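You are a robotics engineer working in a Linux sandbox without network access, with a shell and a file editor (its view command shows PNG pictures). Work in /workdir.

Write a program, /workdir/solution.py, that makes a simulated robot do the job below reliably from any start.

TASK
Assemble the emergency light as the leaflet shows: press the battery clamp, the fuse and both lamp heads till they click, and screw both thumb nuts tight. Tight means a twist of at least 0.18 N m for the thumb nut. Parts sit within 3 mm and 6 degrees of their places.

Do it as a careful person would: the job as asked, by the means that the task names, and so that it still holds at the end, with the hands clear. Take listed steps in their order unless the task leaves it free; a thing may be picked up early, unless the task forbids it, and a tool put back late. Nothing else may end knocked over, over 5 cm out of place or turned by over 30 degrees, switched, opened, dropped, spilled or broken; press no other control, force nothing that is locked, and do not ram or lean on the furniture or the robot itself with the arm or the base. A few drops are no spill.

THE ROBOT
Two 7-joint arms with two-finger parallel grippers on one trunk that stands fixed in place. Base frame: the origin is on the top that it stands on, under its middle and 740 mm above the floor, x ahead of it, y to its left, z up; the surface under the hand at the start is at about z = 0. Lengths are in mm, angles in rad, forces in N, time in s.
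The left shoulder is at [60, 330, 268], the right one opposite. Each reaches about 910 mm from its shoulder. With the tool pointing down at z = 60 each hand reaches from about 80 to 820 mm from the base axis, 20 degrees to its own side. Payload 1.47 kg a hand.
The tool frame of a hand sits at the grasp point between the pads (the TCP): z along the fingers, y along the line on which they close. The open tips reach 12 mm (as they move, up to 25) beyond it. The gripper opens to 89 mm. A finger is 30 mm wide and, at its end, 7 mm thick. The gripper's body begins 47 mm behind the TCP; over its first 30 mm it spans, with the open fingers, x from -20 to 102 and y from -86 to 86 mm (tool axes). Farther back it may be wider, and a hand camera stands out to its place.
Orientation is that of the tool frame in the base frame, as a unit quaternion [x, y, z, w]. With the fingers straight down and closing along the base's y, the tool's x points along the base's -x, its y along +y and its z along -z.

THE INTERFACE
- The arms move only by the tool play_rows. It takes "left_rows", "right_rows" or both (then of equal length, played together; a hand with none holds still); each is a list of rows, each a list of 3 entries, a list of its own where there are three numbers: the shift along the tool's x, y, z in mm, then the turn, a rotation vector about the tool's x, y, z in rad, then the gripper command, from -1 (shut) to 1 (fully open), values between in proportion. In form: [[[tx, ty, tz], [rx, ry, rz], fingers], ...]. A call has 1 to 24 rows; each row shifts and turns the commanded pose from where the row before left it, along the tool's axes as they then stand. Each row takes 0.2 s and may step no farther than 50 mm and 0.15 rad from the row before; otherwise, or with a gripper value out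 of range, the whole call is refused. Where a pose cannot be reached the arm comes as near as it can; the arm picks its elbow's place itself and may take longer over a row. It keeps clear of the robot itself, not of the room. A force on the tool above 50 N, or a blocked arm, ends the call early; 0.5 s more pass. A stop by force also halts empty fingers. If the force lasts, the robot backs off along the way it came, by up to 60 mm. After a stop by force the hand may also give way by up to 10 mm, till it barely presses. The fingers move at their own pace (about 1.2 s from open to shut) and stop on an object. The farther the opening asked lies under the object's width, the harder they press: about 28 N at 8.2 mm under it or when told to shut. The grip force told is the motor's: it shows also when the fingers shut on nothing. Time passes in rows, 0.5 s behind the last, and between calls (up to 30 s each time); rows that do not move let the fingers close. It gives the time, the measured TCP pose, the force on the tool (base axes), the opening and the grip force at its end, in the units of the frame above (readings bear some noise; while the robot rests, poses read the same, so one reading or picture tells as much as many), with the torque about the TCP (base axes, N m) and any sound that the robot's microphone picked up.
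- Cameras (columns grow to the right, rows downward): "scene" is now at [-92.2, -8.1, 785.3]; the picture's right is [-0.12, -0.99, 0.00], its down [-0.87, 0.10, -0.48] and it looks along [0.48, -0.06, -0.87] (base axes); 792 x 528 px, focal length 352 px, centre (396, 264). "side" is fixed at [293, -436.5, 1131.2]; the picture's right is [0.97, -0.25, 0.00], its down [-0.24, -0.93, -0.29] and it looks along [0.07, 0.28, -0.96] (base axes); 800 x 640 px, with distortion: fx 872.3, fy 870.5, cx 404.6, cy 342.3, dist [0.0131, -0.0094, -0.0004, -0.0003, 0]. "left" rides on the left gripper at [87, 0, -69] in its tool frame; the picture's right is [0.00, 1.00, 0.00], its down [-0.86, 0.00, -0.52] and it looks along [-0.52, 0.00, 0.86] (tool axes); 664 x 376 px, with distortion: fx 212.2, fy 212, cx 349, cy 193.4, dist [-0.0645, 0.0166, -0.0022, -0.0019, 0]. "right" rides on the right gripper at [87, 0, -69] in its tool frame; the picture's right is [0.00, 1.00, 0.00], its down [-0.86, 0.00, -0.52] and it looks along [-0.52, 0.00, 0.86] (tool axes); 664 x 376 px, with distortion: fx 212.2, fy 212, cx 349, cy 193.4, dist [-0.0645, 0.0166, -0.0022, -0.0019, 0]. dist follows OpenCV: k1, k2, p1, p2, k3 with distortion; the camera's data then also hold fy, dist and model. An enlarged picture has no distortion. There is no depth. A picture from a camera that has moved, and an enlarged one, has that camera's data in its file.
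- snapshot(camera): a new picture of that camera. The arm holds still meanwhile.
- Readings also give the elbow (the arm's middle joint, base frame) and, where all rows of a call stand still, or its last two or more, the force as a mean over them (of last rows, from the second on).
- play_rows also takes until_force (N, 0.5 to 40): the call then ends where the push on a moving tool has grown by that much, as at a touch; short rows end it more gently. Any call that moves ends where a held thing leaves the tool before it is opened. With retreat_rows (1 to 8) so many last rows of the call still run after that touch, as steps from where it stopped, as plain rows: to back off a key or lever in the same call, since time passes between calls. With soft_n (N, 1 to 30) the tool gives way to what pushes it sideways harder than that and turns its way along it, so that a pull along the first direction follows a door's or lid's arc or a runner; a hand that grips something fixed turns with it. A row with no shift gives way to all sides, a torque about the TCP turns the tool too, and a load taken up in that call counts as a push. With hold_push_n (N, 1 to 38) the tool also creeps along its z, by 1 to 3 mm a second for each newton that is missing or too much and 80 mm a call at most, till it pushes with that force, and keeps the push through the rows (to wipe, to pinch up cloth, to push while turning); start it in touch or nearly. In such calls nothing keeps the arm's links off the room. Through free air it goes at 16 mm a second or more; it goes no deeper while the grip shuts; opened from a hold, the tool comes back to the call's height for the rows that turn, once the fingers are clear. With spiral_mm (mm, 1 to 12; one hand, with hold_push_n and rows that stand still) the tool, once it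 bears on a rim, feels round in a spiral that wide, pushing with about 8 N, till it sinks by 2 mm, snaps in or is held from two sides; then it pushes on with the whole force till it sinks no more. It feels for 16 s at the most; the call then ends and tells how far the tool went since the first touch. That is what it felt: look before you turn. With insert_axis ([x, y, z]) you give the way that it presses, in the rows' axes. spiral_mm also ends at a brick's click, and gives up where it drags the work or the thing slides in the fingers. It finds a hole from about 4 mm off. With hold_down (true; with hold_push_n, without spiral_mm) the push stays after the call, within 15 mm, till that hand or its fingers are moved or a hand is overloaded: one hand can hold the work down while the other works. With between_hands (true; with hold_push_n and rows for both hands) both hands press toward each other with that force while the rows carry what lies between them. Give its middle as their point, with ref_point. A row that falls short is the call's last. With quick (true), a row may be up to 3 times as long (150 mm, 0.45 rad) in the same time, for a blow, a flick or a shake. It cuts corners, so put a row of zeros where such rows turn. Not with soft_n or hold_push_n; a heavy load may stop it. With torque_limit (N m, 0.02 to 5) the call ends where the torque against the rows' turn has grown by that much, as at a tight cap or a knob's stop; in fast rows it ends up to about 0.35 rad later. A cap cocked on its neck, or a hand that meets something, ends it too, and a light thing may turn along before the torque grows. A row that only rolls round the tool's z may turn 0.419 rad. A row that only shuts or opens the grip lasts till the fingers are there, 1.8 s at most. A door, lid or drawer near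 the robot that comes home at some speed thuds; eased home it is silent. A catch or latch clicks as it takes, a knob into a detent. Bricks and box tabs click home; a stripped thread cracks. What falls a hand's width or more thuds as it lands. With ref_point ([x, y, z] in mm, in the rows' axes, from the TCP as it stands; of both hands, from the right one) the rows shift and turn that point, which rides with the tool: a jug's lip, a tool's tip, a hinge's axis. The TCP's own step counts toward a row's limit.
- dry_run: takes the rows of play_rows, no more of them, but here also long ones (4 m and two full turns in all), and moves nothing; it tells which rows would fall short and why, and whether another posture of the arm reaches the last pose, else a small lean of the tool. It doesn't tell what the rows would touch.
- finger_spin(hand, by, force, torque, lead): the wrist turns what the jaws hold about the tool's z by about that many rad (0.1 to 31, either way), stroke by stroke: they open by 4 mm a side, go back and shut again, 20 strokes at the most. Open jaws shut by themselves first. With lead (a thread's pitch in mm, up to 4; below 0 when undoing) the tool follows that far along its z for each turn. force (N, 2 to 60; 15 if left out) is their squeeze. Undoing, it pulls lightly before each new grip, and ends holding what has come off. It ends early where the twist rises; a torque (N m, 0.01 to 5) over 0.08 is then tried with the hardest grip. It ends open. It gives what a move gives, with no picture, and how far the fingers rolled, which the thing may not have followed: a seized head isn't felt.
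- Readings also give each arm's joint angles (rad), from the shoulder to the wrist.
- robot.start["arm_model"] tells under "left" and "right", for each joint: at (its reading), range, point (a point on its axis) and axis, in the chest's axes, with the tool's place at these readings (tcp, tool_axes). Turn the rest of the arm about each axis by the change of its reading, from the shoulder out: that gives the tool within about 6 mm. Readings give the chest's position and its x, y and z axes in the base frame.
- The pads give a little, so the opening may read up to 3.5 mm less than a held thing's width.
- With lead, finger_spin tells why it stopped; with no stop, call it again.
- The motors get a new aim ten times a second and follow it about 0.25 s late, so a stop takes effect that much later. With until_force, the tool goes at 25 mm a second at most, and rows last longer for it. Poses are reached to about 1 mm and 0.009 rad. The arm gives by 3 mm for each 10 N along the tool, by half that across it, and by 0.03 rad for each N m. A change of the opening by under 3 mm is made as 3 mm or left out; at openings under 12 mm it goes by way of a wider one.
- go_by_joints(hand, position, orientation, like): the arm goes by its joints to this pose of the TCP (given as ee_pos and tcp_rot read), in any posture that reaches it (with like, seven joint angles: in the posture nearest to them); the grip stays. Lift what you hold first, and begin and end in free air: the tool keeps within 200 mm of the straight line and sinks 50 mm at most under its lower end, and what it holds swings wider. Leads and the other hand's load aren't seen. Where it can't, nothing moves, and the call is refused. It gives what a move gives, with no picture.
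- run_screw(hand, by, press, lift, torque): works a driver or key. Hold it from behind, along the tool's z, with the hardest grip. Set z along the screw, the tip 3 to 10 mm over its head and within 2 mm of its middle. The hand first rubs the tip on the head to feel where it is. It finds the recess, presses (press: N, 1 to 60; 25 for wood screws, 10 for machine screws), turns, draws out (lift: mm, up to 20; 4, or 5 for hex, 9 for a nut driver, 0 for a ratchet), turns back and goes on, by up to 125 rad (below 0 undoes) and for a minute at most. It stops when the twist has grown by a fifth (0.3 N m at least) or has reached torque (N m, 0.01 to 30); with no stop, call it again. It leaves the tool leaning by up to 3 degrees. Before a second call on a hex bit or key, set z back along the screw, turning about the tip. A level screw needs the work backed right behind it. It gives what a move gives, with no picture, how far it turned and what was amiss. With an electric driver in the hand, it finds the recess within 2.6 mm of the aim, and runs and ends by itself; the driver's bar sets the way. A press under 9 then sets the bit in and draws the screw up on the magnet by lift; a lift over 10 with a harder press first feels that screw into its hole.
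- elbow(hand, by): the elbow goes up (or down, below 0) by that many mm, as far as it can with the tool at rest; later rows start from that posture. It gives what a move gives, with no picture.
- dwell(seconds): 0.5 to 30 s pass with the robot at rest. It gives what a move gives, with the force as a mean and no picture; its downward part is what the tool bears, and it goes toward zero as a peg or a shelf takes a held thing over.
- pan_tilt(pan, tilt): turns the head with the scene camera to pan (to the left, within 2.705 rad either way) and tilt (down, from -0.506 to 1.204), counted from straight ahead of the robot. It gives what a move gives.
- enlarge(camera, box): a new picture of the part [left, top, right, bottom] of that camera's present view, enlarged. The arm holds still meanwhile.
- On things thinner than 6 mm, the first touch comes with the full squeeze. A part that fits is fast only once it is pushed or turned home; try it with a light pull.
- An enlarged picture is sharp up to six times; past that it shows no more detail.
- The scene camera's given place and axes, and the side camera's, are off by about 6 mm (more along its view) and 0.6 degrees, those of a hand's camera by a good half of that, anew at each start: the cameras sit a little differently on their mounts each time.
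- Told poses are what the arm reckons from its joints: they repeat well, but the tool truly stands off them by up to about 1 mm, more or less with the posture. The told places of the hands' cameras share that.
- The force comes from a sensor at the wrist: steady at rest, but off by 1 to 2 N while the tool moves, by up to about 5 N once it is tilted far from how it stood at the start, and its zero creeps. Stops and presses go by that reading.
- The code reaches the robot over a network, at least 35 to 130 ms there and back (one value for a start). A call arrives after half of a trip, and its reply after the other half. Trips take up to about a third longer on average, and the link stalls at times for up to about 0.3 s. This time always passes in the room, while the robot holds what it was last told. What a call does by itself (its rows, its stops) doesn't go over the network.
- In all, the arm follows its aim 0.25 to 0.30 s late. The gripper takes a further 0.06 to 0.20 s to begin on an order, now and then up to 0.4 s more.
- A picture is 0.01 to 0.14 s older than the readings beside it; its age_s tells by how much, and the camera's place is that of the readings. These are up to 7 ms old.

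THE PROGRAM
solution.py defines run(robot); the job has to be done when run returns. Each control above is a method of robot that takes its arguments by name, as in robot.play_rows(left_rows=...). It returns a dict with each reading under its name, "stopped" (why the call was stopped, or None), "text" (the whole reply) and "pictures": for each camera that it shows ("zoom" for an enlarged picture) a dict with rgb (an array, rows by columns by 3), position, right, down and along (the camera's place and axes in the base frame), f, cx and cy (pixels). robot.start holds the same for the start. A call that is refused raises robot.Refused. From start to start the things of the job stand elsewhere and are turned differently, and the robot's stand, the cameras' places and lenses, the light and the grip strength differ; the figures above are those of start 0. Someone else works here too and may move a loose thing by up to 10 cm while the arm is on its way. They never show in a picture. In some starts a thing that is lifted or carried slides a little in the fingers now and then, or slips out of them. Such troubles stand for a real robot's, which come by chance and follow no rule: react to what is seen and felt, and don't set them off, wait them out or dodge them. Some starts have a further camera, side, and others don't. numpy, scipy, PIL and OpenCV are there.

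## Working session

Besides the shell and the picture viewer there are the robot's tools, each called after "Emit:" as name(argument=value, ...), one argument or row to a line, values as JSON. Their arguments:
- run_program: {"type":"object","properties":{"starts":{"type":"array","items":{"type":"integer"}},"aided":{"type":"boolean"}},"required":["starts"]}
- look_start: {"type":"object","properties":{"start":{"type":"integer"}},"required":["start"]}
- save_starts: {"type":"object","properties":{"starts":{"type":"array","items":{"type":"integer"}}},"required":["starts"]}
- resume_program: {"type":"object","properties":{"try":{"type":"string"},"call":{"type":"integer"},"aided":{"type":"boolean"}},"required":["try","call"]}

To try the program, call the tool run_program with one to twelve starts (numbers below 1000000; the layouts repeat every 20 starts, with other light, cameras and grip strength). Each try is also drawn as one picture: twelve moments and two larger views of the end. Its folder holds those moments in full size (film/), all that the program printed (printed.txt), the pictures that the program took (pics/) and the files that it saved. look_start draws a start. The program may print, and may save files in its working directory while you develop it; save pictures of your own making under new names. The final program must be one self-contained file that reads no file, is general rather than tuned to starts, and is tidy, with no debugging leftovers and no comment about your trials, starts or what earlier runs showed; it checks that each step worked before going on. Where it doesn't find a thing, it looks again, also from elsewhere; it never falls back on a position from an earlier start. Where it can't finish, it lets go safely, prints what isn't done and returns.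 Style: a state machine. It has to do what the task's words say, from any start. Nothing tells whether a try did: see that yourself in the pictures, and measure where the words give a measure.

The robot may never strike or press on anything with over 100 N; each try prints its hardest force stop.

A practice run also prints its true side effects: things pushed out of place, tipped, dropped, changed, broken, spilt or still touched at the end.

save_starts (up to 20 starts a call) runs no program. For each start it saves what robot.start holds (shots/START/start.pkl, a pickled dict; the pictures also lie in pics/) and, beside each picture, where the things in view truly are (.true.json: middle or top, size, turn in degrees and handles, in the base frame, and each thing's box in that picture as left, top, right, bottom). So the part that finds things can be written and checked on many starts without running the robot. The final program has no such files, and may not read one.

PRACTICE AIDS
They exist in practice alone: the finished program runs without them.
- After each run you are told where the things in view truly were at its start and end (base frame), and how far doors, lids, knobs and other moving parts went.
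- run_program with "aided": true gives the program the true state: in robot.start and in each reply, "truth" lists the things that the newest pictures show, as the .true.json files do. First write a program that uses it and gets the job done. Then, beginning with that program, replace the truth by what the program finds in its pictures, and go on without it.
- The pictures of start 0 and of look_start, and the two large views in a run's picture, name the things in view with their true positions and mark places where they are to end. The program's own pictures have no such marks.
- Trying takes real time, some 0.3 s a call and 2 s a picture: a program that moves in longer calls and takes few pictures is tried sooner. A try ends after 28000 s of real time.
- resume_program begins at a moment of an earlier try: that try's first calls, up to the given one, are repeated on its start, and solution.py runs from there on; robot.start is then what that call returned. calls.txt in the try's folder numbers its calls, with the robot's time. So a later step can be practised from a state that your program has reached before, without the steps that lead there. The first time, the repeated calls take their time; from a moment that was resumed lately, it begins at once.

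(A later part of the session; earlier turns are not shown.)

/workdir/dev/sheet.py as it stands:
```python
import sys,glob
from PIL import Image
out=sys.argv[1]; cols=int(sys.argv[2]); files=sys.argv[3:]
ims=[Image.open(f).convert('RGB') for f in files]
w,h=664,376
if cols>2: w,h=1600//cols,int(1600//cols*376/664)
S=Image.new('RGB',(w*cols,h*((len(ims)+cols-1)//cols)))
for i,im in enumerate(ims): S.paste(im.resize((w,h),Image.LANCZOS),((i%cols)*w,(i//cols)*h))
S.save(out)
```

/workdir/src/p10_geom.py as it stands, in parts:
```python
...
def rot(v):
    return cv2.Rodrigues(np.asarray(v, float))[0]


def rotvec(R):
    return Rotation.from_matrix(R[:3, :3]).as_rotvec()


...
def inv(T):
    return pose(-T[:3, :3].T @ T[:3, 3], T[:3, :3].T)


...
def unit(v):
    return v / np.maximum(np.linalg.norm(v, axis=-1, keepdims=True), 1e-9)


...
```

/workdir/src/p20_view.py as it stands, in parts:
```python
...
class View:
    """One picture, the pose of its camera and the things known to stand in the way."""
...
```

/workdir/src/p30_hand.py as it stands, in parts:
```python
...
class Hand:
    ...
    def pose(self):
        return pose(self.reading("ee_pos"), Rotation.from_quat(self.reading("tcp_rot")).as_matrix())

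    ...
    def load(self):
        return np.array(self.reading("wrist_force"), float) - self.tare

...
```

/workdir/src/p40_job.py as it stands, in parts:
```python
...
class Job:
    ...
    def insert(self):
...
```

View /workdir/tmp/s.png

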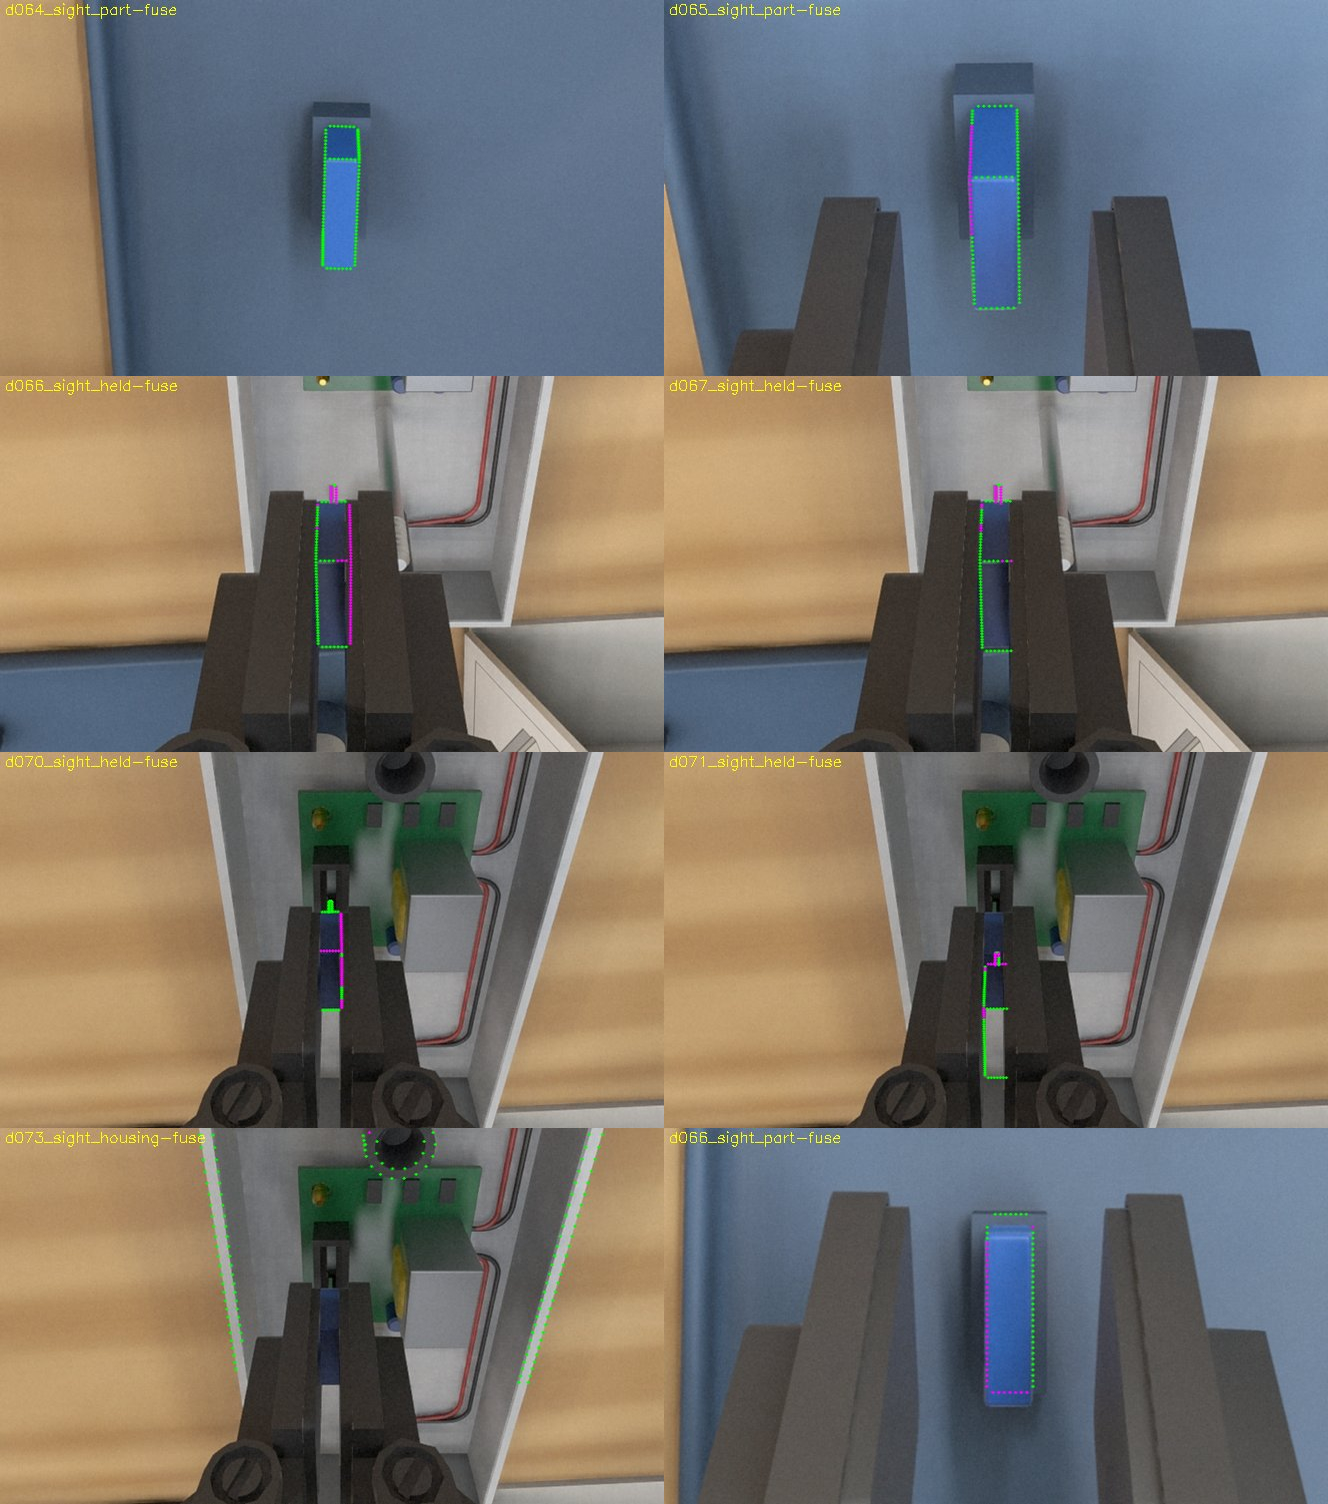

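```bash
cd /workdir; cat > dev/t_track.py <<'E'
import sys; sys.path.insert(0,'dev')
from lib import *
np.set_printoptions(suppress=True,linewidth=200,precision=2)
run=sys.argv[1]; a,b=int(sys.argv[2]),int(sys.argv[3])
aim=None
for l in open(run+'/log.jsonl'):
    d=json.loads(l); kw=d['kw']; r=d['r']
    if d['name']=='go_by_joints' and kw['hand']=='right':
        aim=pose(kw['position'],Rotation.from_quat(kw['orientation']).as_matrix())
    elif d['name']=='play_rows' and 'right_rows' in kw:
        a0=aim.copy()
        for row in kw['right_rows']: aim=aim@pose(row[0],rot(row[1]))
        if r['stopped']:
            al=unit(aim[:3,3]-a0[:3,3]); aim[:3,3]=a0[:3,3]+al*((np.array(r['right_ee_pos'])-a0[:3,3])@al)
    else: continue
    if a<=d['n']<=b:
        M=pose(r['right_ee_pos'],Rotation.from_quat(r['right_tcp_rot']).as_matrix())
        print(d['n'],d['name'][:4],len(kw.get('right_rows',[])),'aim',aim[:3,3],'err',M[:3,3]-aim[:3,3],'rot',1000*rotvec(M[:3,:3]@aim[:3,:3].T),r['right_wrist_force'],r['right_moment'])
E
python3 dev/t_track.py runs/006_start0 36 68; python3 dev/t_track.py runs/006_start0 84 96;  python3 dev/t_track.py runs/006_start0 114 126
```

```text
36 play 7 aim [ 316.5  -317.05   74.92] err [-0.6   0.05 -0.22] rot [ 1.22 -4.3  -0.63] [0.1, -0.3, -1.7] [0.05, 0.03, 0.0]
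37 play 6 aim [ 316.5  -317.05  151.9 ] err [-0.4  -0.35 -0.6 ] rot [ 1.22 -4.3  -0.63] [0.2, -0.2, -1.4] [0.04, 0.04, 0.0]
38 go_b 0 aim [453.86  84.98 151.9 ] err [ 1.04 -1.68  0.2 ] rot [-1.41  1.42 -2.03] [0.4, 0.0, -1.8] [0.01, 0.06, 0.0]
41 play 3 aim [453.65  85.   151.66] err [-0.35 -0.1  -0.26] rot [-3.87  2.44 -1.62] [0.1, -0.5, -1.6] [0.08, 0.03, 0.0]
42 play 18 aim [453.65  85.    78.55] err [0.55 0.1  0.45] rot [-3.87  2.44 -1.62] [0.1, 0.2, -1.6] [-0.02, 0.02, 0.0]
44 play 6 aim [453.65  85.9   72.48] err [0.25 0.6  0.62] rot [-1.24  1.77 -0.3 ] [0.2, 0.1, -1.6] [0.0, 0.04, 0.01]
45 play 22 aim [453.65  85.9   64.8 ] err [ 0.55 -0.7   0.  ] rot [-2.65  3.19 -0.29] [0.3, -1.0, -1.3] [0.01, 0.02, 0.01]
46 play 1 aim [453.66  85.8   63.3 ] err [ 0.54 -0.4   1.7 ] rot [-4.07  1.78 -0.31] [0.3, -4.0, 1.5] [-0.02, 0.13, 0.06]
47 play 1 aim [452.35  83.86  61.8 ] err [1.95 0.44 1.1 ] rot [ 0.17 -2.49  1.07] [2.9, -0.1, -1.0] [-0.01, -0.07, 0.06]
48 play 1 aim [453.86  85.55  60.3 ] err [ 0.54 -0.85  0.3 ] rot [-4.06  1.77  1.1 ] [1.5, -1.9, -1.3] [-0.05, 0.02, 0.07]
49 play 1 aim [453.99  85.42  58.8 ] err [ 0.41 -0.92  0.4 ] rot [-5.48  3.2  -0.3 ] [0.4, -3.2, -0.6] [-0.08, 0.04, 0.04]
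50 play 1 aim [454.08  85.21  57.3 ] err [ 0.22 -0.61  0.2 ] rot [-5.48  3.2  -0.3 ] [0.4, -3.4, -0.5] [-0.08, 0.05, 0.07]
51 play 1 aim [454.24  84.78  55.8 ] err [ 0.06 -0.18  0.4 ] rot [-5.48  3.2  -0.3 ] [0.4, -3.3, -0.6] [-0.06, 0.04, 0.03]
52 play 1 aim [454.4   84.19  54.3 ] err [-0.2   0.21  0.7 ] rot [-1.23  1.76  1.11] [0.9, -1.6, -0.9] [-0.01, 0.04, 0.04]
53 play 1 aim [454.68  83.73  52.8 ] err [0.12 0.67 0.3 ] rot [-1.24  1.77 -0.3 ] [0.1, -0.5, -1.4] [0.01, 0.03, 0.0]
54 play 1 aim [454.56  83.29  51.3 ] err [0.24 0.71 1.4 ] rot [ 0.17  0.36 -0.31] [0.5, 0.5, 0.1] [0.0, 0.1, -0.01]
55 play 1 aim [453.27  81.88  49.8 ] err [1.33 2.02 3.  ] rot [ 4.41 -1.09  1.09] [1.8, 2.6, 2.2] [0.04, 0.05, 0.04]
56 play 1 aim [452.77  81.31  48.3 ] err [1.93 2.69 4.5 ] rot [ 2.99 -2.5   1.08] [0.8, 2.2, 5.0] [-0.1, 0.07, 0.02]
57 play 1 aim [452.24  80.8   46.8 ] err [2.26 3.1  6.  ] rot [ 4.4  -3.92  1.07] [2.0, 3.0, 5.7] [-0.06, 0.04, 0.05]
58 play 1 aim [451.96  80.52  45.3 ] err [2.54 3.48 7.5 ] rot [ 1.57 -3.91  1.06] [1.4, 1.9, 9.0] [-0.13, 0.16, 0.03]
59 play 1 aim [451.7   80.21  43.8 ] err [2.9  3.79 8.9 ] rot [ 1.57 -3.91  1.06] [0.7, 1.7, 10.4] [-0.26, 0.19, 0.01]
60 play 1 aim [451.42  80.    42.3 ] err [ 2.98  3.9  10.5 ] rot [ 2.98 -5.32  1.05] [1.7, 2.5, 11.7] [-0.23, 0.13, 0.06]
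61 play 1 aim [451.32  79.95  40.88] err [ 3.18  4.05 11.82] rot [ 0.16 -5.32  1.05] [0.9, 1.4, 14.6] [-0.32, 0.2, 0.03]
62 play 1 aim [451.58  80.29  40.28] err [ 3.62  4.01 12.12] rot [-2.67 -2.46 -0.34] [0.2, 1.3, 15.2] [-0.36, 0.23, -0.01]
63 play 1 aim [451.46  80.58  39.68] err [ 3.64  3.72 12.62] rot [-1.25 -1.05 -0.33] [-0.3, -0.5, 16.8] [-0.37, 0.29, 0.03]
64 play 3 aim [455.1  84.3  52.3] err [-0.2 -0.3  0.1] rot [-1.24  1.77 -0.3 ] [0.7, 0.5, -1.4] [0.05, 0.06, 0.01]
65 play 1 aim [455.1  84.3  52.3] err [0.5 0.5 1. ] rot [-1.24  1.77 -0.3 ] [0.4, -0.2, -0.1] [0.02, 0.06, 0.0]
66 play 7 aim [455.1  84.3  76.3] err [0.5 0.8 1. ] rot [ 0.17  0.36 -0.31] [0.2, 0.0, 0.1] [0.01, 0.03, 0.0]
67 play 3 aim [455.1   84.3   84.29] err [0.1  0.4  0.81] rot [-1.24  1.77 -0.3 ] [0.5, 0.1, -0.3] [0.0, 0.08, 0.0]
84 play 7 aim [ 309.76 -393.23   64.89] err [-0.16  0.13 -0.79] rot [-1.48 -1.35 -1.15] [0.2, -0.2, 0.0] [0.03, 0.04, -0.01]
85 play 6 aim [ 309.76 -393.23  141.4 ] err [ 0.14  0.53 -0.4 ] rot [-0.13 -2.83 -1.15] [0.1, 0.0, -0.1] [0.0, 0.02, -0.01]
86 go_b 0 aim [453.96  85.36 141.4 ] err [ 0.94 -1.26 -0.  ] rot [-2.83  0.01 -1.91] [0.1, 0.1, 0.0] [-0.02, 0.02, 0.0]
89 play 3 aim [453.59  85.39 141.  ] err [0.21 0.01 0.3 ] rot [ 2.44  2.03 -1.48] [0.2, 0.0, 0.0] [0.0, 0.04, 0.0]
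90 play 12 aim [453.59  85.39  96.56] err [-0.29 -0.39 -0.26] rot [ 2.44  2.03 -1.48] [0.5, -0.4, 0.2] [0.06, 0.08, 0.0]
92 play 6 aim [453.32  85.32  89.67] err [ 0.38 -0.12 -0.07] rot [ 0.36  4.11 -1.68] [0.1, -0.4, 0.0] [0.06, 0.03, 0.0]
93 play 24 aim [453.32  85.32  85.4 ] err [ 0.48 -0.02 -0.  ] rot [ 0.36  4.11 -1.68] [0.0, 0.1, 0.4] [0.01, 0.02, 0.0]
94 play 1 aim [453.31  85.37  83.9 ] err [0.59 0.03 1.5 ] rot [-1.06  2.7  -1.68] [-0.4, -0.7, 2.2] [0.03, -0.02, -0.01]
95 play 1 aim [451.96  83.99  82.4 ] err [1.64 1.11 3.  ] rot [ 4.58 -2.97 -1.66] [0.6, 0.9, 3.6] [0.06, -0.06, 0.02]
96 play 1 aim [451.48  83.59  80.9 ] err [1.92 1.41 4.5 ] rot [ 6.   -4.39 -1.65] [1.6, 0.7, 4.7] [0.03, -0.08, 0.02]
114 play 7 aim [454.3  85.1 107.9] err [ 0.2 -0.3  0.7] rot [-1.06  2.7  -1.68] [0.3, -0.3, -0.4] [0.05, 0.05, 0.0]
115 play 5 aim [454.3   85.1  141.08] err [ 0.   -0.3   0.82] rot [ 0.36  4.11 -1.68] [0.3, -0.3, -0.2] [0.04, 0.06, 0.0]
116 go_b 0 aim [453.32  85.32 141.08] err [-0.22 -0.22 -0.28] rot [ 0.36  4.11 -1.68] [0.6, -0.5, 0.0] [0.08, 0.1, 0.0]
119 play 3 aim [453.41  85.5  140.61] err [-0.01  0.3   0.19] rot [-2.9  -0.8  -2.23] [0.4, -0.4, 0.0] [0.06, 0.07, 0.0]
120 play 12 aim [453.41  85.5   96.2 ] err [-0.41  0.1  -0.8 ] rot [-2.9  -0.8  -2.23] [0.2, -0.3, 0.1] [0.05, 0.04, 0.0]
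122 play 6 aim [453.52  85.37  89.06] err [-0.42 -0.17 -0.26] rot [-0.94 -6.14 -1.4 ] [0.4, -0.4, 0.1] [0.05, 0.07, 0.0]
123 play 24 aim [453.52  85.37  65.41] err [ 0.08  0.33 -1.01] rot [ 0.49  3.76 -1.37] [0.5, -0.3, -0.1] [0.05, 0.07, 0.0]
124 play 11 aim [453.52  85.37  58.5 ] err [0.38 0.23 0.  ] rot [ 1.9   2.34 -1.38] [0.9, -0.6, 0.8] [0.01, 0.02, 0.0]
125 play 1 aim [453.56  85.35  57.  ] err [0.24 0.35 1.5 ] rot [ 1.9  -0.49 -1.39] [2.2, -0.7, 2.1] [0.01, 0.01, 0.0]
126 play 1 aim [452.57  83.95  55.5 ] err [1.13 1.55 2.9 ] rot [ 3.31 -1.91 -1.4 ] [2.2, -0.7, 4.9] [0.02, 0.02, 0.0]
```

```bash
cd /workdir; cat > dev/t_mount.py <<'E'
import sys; sys.path.insert(0,'dev')
from lib import *
np.set_printoptions(suppress=True,linewidth=200,precision=2)
run=sys.argv[1]
log={json.loads(l)['n']:json.loads(l) for l in open(run+'/log.jsonl')}
seen=set()
for f in sorted(glob.glob(run+'/d*.pkl'))[6:45]:
    m=pickle.load(open(f,'rb')); n=m['call']
    if m['tool'] is None or n in seen: continue
    seen.add(n); r=log[n]['r']; r0=log[n-1]['r']
    M=pose(r['right_ee_pos'],Rotation.from_quat(r['right_tcp_rot']).as_matrix())
    E=inv(M)@m['tool']; C=inv(M)@m['told']
    print(n,log[n-1]['name'],'before',np.array(r0['right_ee_pos']),'ee',M[:3,3],'E',E[:3,3],1000*rotvec(E),'cam',C[:3,3])
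E
python3 dev/t_mount.py runs/006_start0; python3 dev/t_mount.py runs/006_start6; cat runs/006_start0/pics/$(ls runs/006_start0/pics | grep zoom.json | sed -n 15p)
```

```text
{"position": [454.8, 170.2, 220.8], "right": [1.0, -0.0067, -0.0018], "down": [-0.0047, -0.8556, 0.5176], "along": [-0.005, -0.5175, -0.8556], "f": 640.1, "cx": 338.9, "cy": 322.2, "age_s": 0.052}Traceback (most recent call last):
  File "/workdir/dev/t_mount.py", line 11, in <module>
    M=pose(r['right_ee_pos'],Rotation.from_quat(r['right_tcp_rot']).as_matrix())
           ~^^^^^^^^^^^^^^^^
KeyError: 'right_ee_pos'
Traceback (most recent call last):
  File "/workdir/dev/t_mount.py", line 11, in <module>
    M=pose(r['right_ee_pos'],Rotation.from_quat(r['right_tcp_rot']).as_matrix())
           ~^^^^^^^^^^^^^^^^
KeyError: 'right_ee_pos'
```

```bash
cd /workdir; cat > dev/t_mount.py <<'E'
import sys; sys.path.insert(0,'dev')
from lib import *
np.set_printoptions(suppress=True,linewidth=200,precision=2)
for n in range(0,20,2):
    s=pickle.load(open('shots/%d/start.pkl'%n,'rb'))
    o=[]
    for side in ('left','right'):
        M=pose(s[side+'_ee_pos'],Rotation.from_quat(s[side+'_tcp_rot']).as_matrix())
        C=inv(M)@View(s['pictures'][side]).told
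        o+=[C[:3,3],1000*rotvec(C)]
    print(n,*o)
for run in ('runs/006_start0','runs/006_start6'):
  log={json.loads(l)['n']:json.loads(l) for l in open(run+'/log.jsonl')}
  seen=set()
  for f in sorted(glob.glob(run+'/d*.pkl'))[6:45]:
    m=pickle.load(open(f,'rb')); n=m['call']
    if m['tool'] is None or n in seen or 'right_ee_pos' not in log[n-1]['r']: continue
    seen.add(n); r=log[n-1]['r']
    M=pose(r['right_ee_pos'],Rotation.from_quat(r['right_tcp_rot']).as_matrix())
    E=inv(M)@m['tool']; C=inv(M)@m['told']
    print(n,log[n-1]['name'][:4],'ee',M[:3,3],'E',E[:3,3],1000*rotvec(E),'cam',C[:3,3])
print(log[n]['r'],log[n]['extra'])
E
python3 dev/t_mount.py
```

```text
0 [ 87.56   0.6  -68.78] [-425.18 -424.86 1528.64] [ 87.16   0.19 -69.07] [-425.64 -424.99 1528.8 ]
2 [ 86.4    0.53 -68.7 ] [-426.15 -426.96 1527.9 ] [ 86.4    0.39 -69.2 ] [-426.14 -424.95 1527.53]
4 [ 86.26   0.6  -69.07] [-426.95 -424.71 1528.64] [ 86.4   0.8 -68.8] [-427.21 -425.15 1528.71]
6 [ 86.34  -0.74 -69.03] [-427.05 -423.74 1528.26] [ 86.3  -0.4 -69. ] [-425.51 -424.53 1528.22]
8 [ 85.7   -0.17 -68.8 ] [-425.96 -424.86 1528.29] [ 86.26   0.03 -68.77] [-425.56 -426.37 1528.34]
10 [ 85.9   -0.04 -68.6 ] [-425.69 -427.22 1528.49] [ 85.4    0.03 -68.2 ] [-423.67 -426.52 1527.62]
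12 [ 87.2   0.3 -69.2] [-427.17 -423.9  1530.39] [ 87.14  -0.15 -68.73] [-427.62 -424.81 1528.91]
14 [ 86.3   0.9 -69.3] [-424.22 -427.44 1527.53] [ 86.56   0.38 -69.08] [-424.33 -425.41 1525.99]
16 [ 86.2    0.47 -68.9 ] [-424.58 -426.76 1529.73] [ 86.34   0.2  -69.23] [-426.24 -427.37 1529.25]
18 [ 86.1   0.6 -68.7] [-425.46 -424.96 1529.71] [ 86.03   0.76 -68.05] [-424.57 -424.38 1528.76]
16 go_b ee [452.5  46.1 150. ] E [-0.81  0.23  0.01] [-1.55 -2.11 -1.17] cam [ 86.5    0.21 -68.88]
18 play ee [454.4  44.6 149.9] E [-0.99 -0.35 -0.14] [ 0.03 -1.   -1.55] cam [ 86.24  -0.29 -69.13]
20 play ee [454.3  44.  149.7] E [-0.65 -0.87  0.14] [ 1.03 -1.13 -0.06] cam [ 86.59  -0.61 -68.83]
22 play ee [454.9 103.9 130. ] E [-0.23 -0.82 -0.06] [ 0.36  0.53 -0.16] cam [ 86.9   -0.62 -69.18]
24 play ee [454.7 -25.4 180.3] E [-0.29 -0.77  0.42] [ 0.88 -0.37 -1.46] cam [ 86.9   -0.64 -68.62]
26 go_b ee [ 359.6 -350.9  300.6] E [-0.47 -1.17  1.15] [-0.43  1.5   0.3 ] cam [ 86.59  -0.99 -68.05]
29 play ee [ 315.9 -316.7  151.7] E [-0.27 -0.74  0.04] [ 2.22  0.36 -0.22] cam [ 86.87  -0.42 -69.07]
32 play ee [ 316.3 -316.8   82.1] E [-0.27 -0.79 -0.11] [ 0.2  -0.12  0.32] cam [ 86.9   -0.56 -69.17]
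39 go_b ee [454.9  83.3 152.1] E [-0.43 -0.94  0.19] [ 0.85  0.44 -0.26] cam [ 86.7   -0.71 -68.92]
43 play ee [454.2  85.1  79. ] E [-0.56 -0.94  0.35] [ 0.87 -0.01 -0.16] cam [ 86.6   -0.71 -68.72]
71 play ee [455.3  84.9 150.5] E [-0.41 -0.75  0.3 ] [ 3.1  -0.36 -0.7 ] cam [ 86.78  -0.41 -68.74]
74 go_b ee [ 360.  -350.7  299.8] E [-0.41 -0.95  0.23] [ 2.55 -0.89 -0.8 ] cam [ 86.82  -0.66 -68.77]
77 play ee [ 308.6 -393.5  142.4] E [-0.42 -0.84  0.34] [ 1.06 -0.57  0.76] cam [ 86.79  -0.51 -68.69]
80 play ee [ 309.3 -392.9   69.2] E [-0.54 -0.66  0.07] [ 0.66  0.13 -0.22] cam [ 86.61  -0.44 -69.02]
87 go_b ee [454.9  84.1 141.4] E [-0.54 -0.73  0.15] [ 0.63  0.24 -1.37] cam [ 86.6   -0.61 -68.95]
91 play ee [453.3  85.   96.3] E [-0.6  -0.81 -0.02] [ 0.34 -0.61  0.03] cam [ 86.6   -0.59 -69.05]
117 go_b ee [453.1  85.1 140.8] E [-0.56 -0.78  0.13] [ 0.75  0.02 -0.62] cam [ 86.6   -0.59 -68.95]
121 play ee [453.   85.6  95.4] E [-0.38 -0.61  0.21] [ 0.26 -0.25  0.12] cam [ 86.8   -0.39 -68.85]
145 play ee [454.4  84.8 151.4] E [-0.66 -0.88  0.22] [2.54 0.18 0.95] cam [ 86.49  -0.44 -68.87]
16 go_b ee [503.9  78.5 149.8] E [ 0.29  0.07 -0.66] [-0.05 -2.37  0.95] cam [ 86.75  -0.25 -69.45]
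18 play ee [508.3  81.7 150.1] E [ 0.39  0.47 -0.22] [ 1.25 -2.15  0.84] cam [ 86.84   0.23 -69.03]
20 play ee [508.8  81.2 149.8] E [0.06 0.61 0.06] [1.14 0.48 0.28] cam [ 86.33   0.31 -68.98]
22 play ee [512.8 140.7 129.9] E [ 0.25  0.72 -0.18] [1.16 0.06 1.13] cam [ 86.54   0.49 -69.18]
24 play ee [502.2  12.1 180. ] E [0.05 0.47 0.05] [1.16 0.37 0.7 ] cam [ 86.32   0.21 -68.98]
26 go_b ee [ 360.  -350.5  300.1] E [-0.15  0.47  0.24] [1.99 0.97 1.6 ] cam [ 86.08   0.35 -68.85]
29 play ee [ 384.  -253.6  151.9] E [-0.13  0.54 -0.13] [ 0.72 -0.36 -0.5 ] cam [ 86.2    0.15 -69.1 ]
32 play ee [ 384.9 -254.8   82.6] E [ 0.17  0.71 -0.04] [ 1.21 -0.41 -0.53] cam [ 86.5    0.35 -69.  ]
37 go_b ee [379.8 -81.  299.1] E [ 0.12  0.64 -0.52] [2.55 0.92 1.87] cam [ 86.36   0.58 -69.6 ]
40 go_b ee [ 300.5 -439.6  300.2] E [659.16  82.41   2.54] [  6.84 293.7    4.94] cam [721.82  82.6  -88.53]
43 go_b ee [ 329.6 -419.8  299.6] E [ 0.25  0.65 -0.1 ] [ 2.56 -0.91 -0.42] cam [ 86.61   0.39 -69.03]
46 play ee [ 334.  -285.9  151.9] E [-0.05  0.83 -0.23] [ 2.11 -0.02  0.6 ] cam [ 86.26   0.63 -69.23]
49 play ee [ 334.5 -286.9   82.5] E [-0.08  0.73 -0.04] [ 2.22 -0.23 -0.8 ] cam [ 86.24   0.41 -69.03]
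56 go_b ee [508.4 118.7 151.5] E [-0.14  0.37  0.1 ] [ 1.35 -1.64  1.66] cam [ 86.27   0.2  -68.76]
60 play ee [507.6 119.2  79. ] E [ 0.08  0.38 -0.07] [ 1.19 -1.37  1.47] cam [ 86.47   0.19 -68.96]
89 play ee [507.9 118.  150.2] E [ 0.06  0.66 -0.29] [4.05 0.88 0.92] cam [ 86.3    0.62 -69.37]
92 go_b ee [ 359.7 -350.3  300. ] E [ 0.19  0.46 -0.21] [3.64 0.88 0.6 ] cam [ 86.43   0.36 -69.29]
95 play ee [ 383.8 -332.1  141.5] E [-0.14  0.69  0.18] [ 1.27  0.94 -0.43] cam [ 86.1    0.34 -68.9 ]
98 play ee [ 385.  -332.2   69.4] E [-0.02  0.58  0.  ] [ 0.96 -1.66 -0.39] cam [ 86.4    0.21 -68.86]
105 go_b ee [507.6 118.3 141.7] E [-0.22  0.97 -0.05] [ 1.8  -0.55  0.18] cam [ 86.12   0.71 -69.  ]
109 play ee [507.9 118.9  95.9] E [ 0.14  0.73 -0.08] [ 2.02 -0.88  0.15] cam [ 86.5    0.48 -69.  ]
135 play ee [507.2 118.3 151.9] E [0.11 0.64 0.23] [-0.23  0.39  0.98] cam [ 86.39   0.31 -68.81]
{'stopped': None, '2.66 times; it has an f, cx and cy of its own': ''} ['2.66 times; it has an f, cx and cy of its own']
```

```bash
cd /workdir; R=runs/006_start0; python3 dev/sheet.py tmp/s.png 2 $R/d014*.jpg $R/d015*.jpg $R/d019*.jpg $R/d017*.jpg $R/d026*.jpg $R/d035*.jpg $R/d056*.jpg $R/d061*.jpg
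```

```text
(no output)
```

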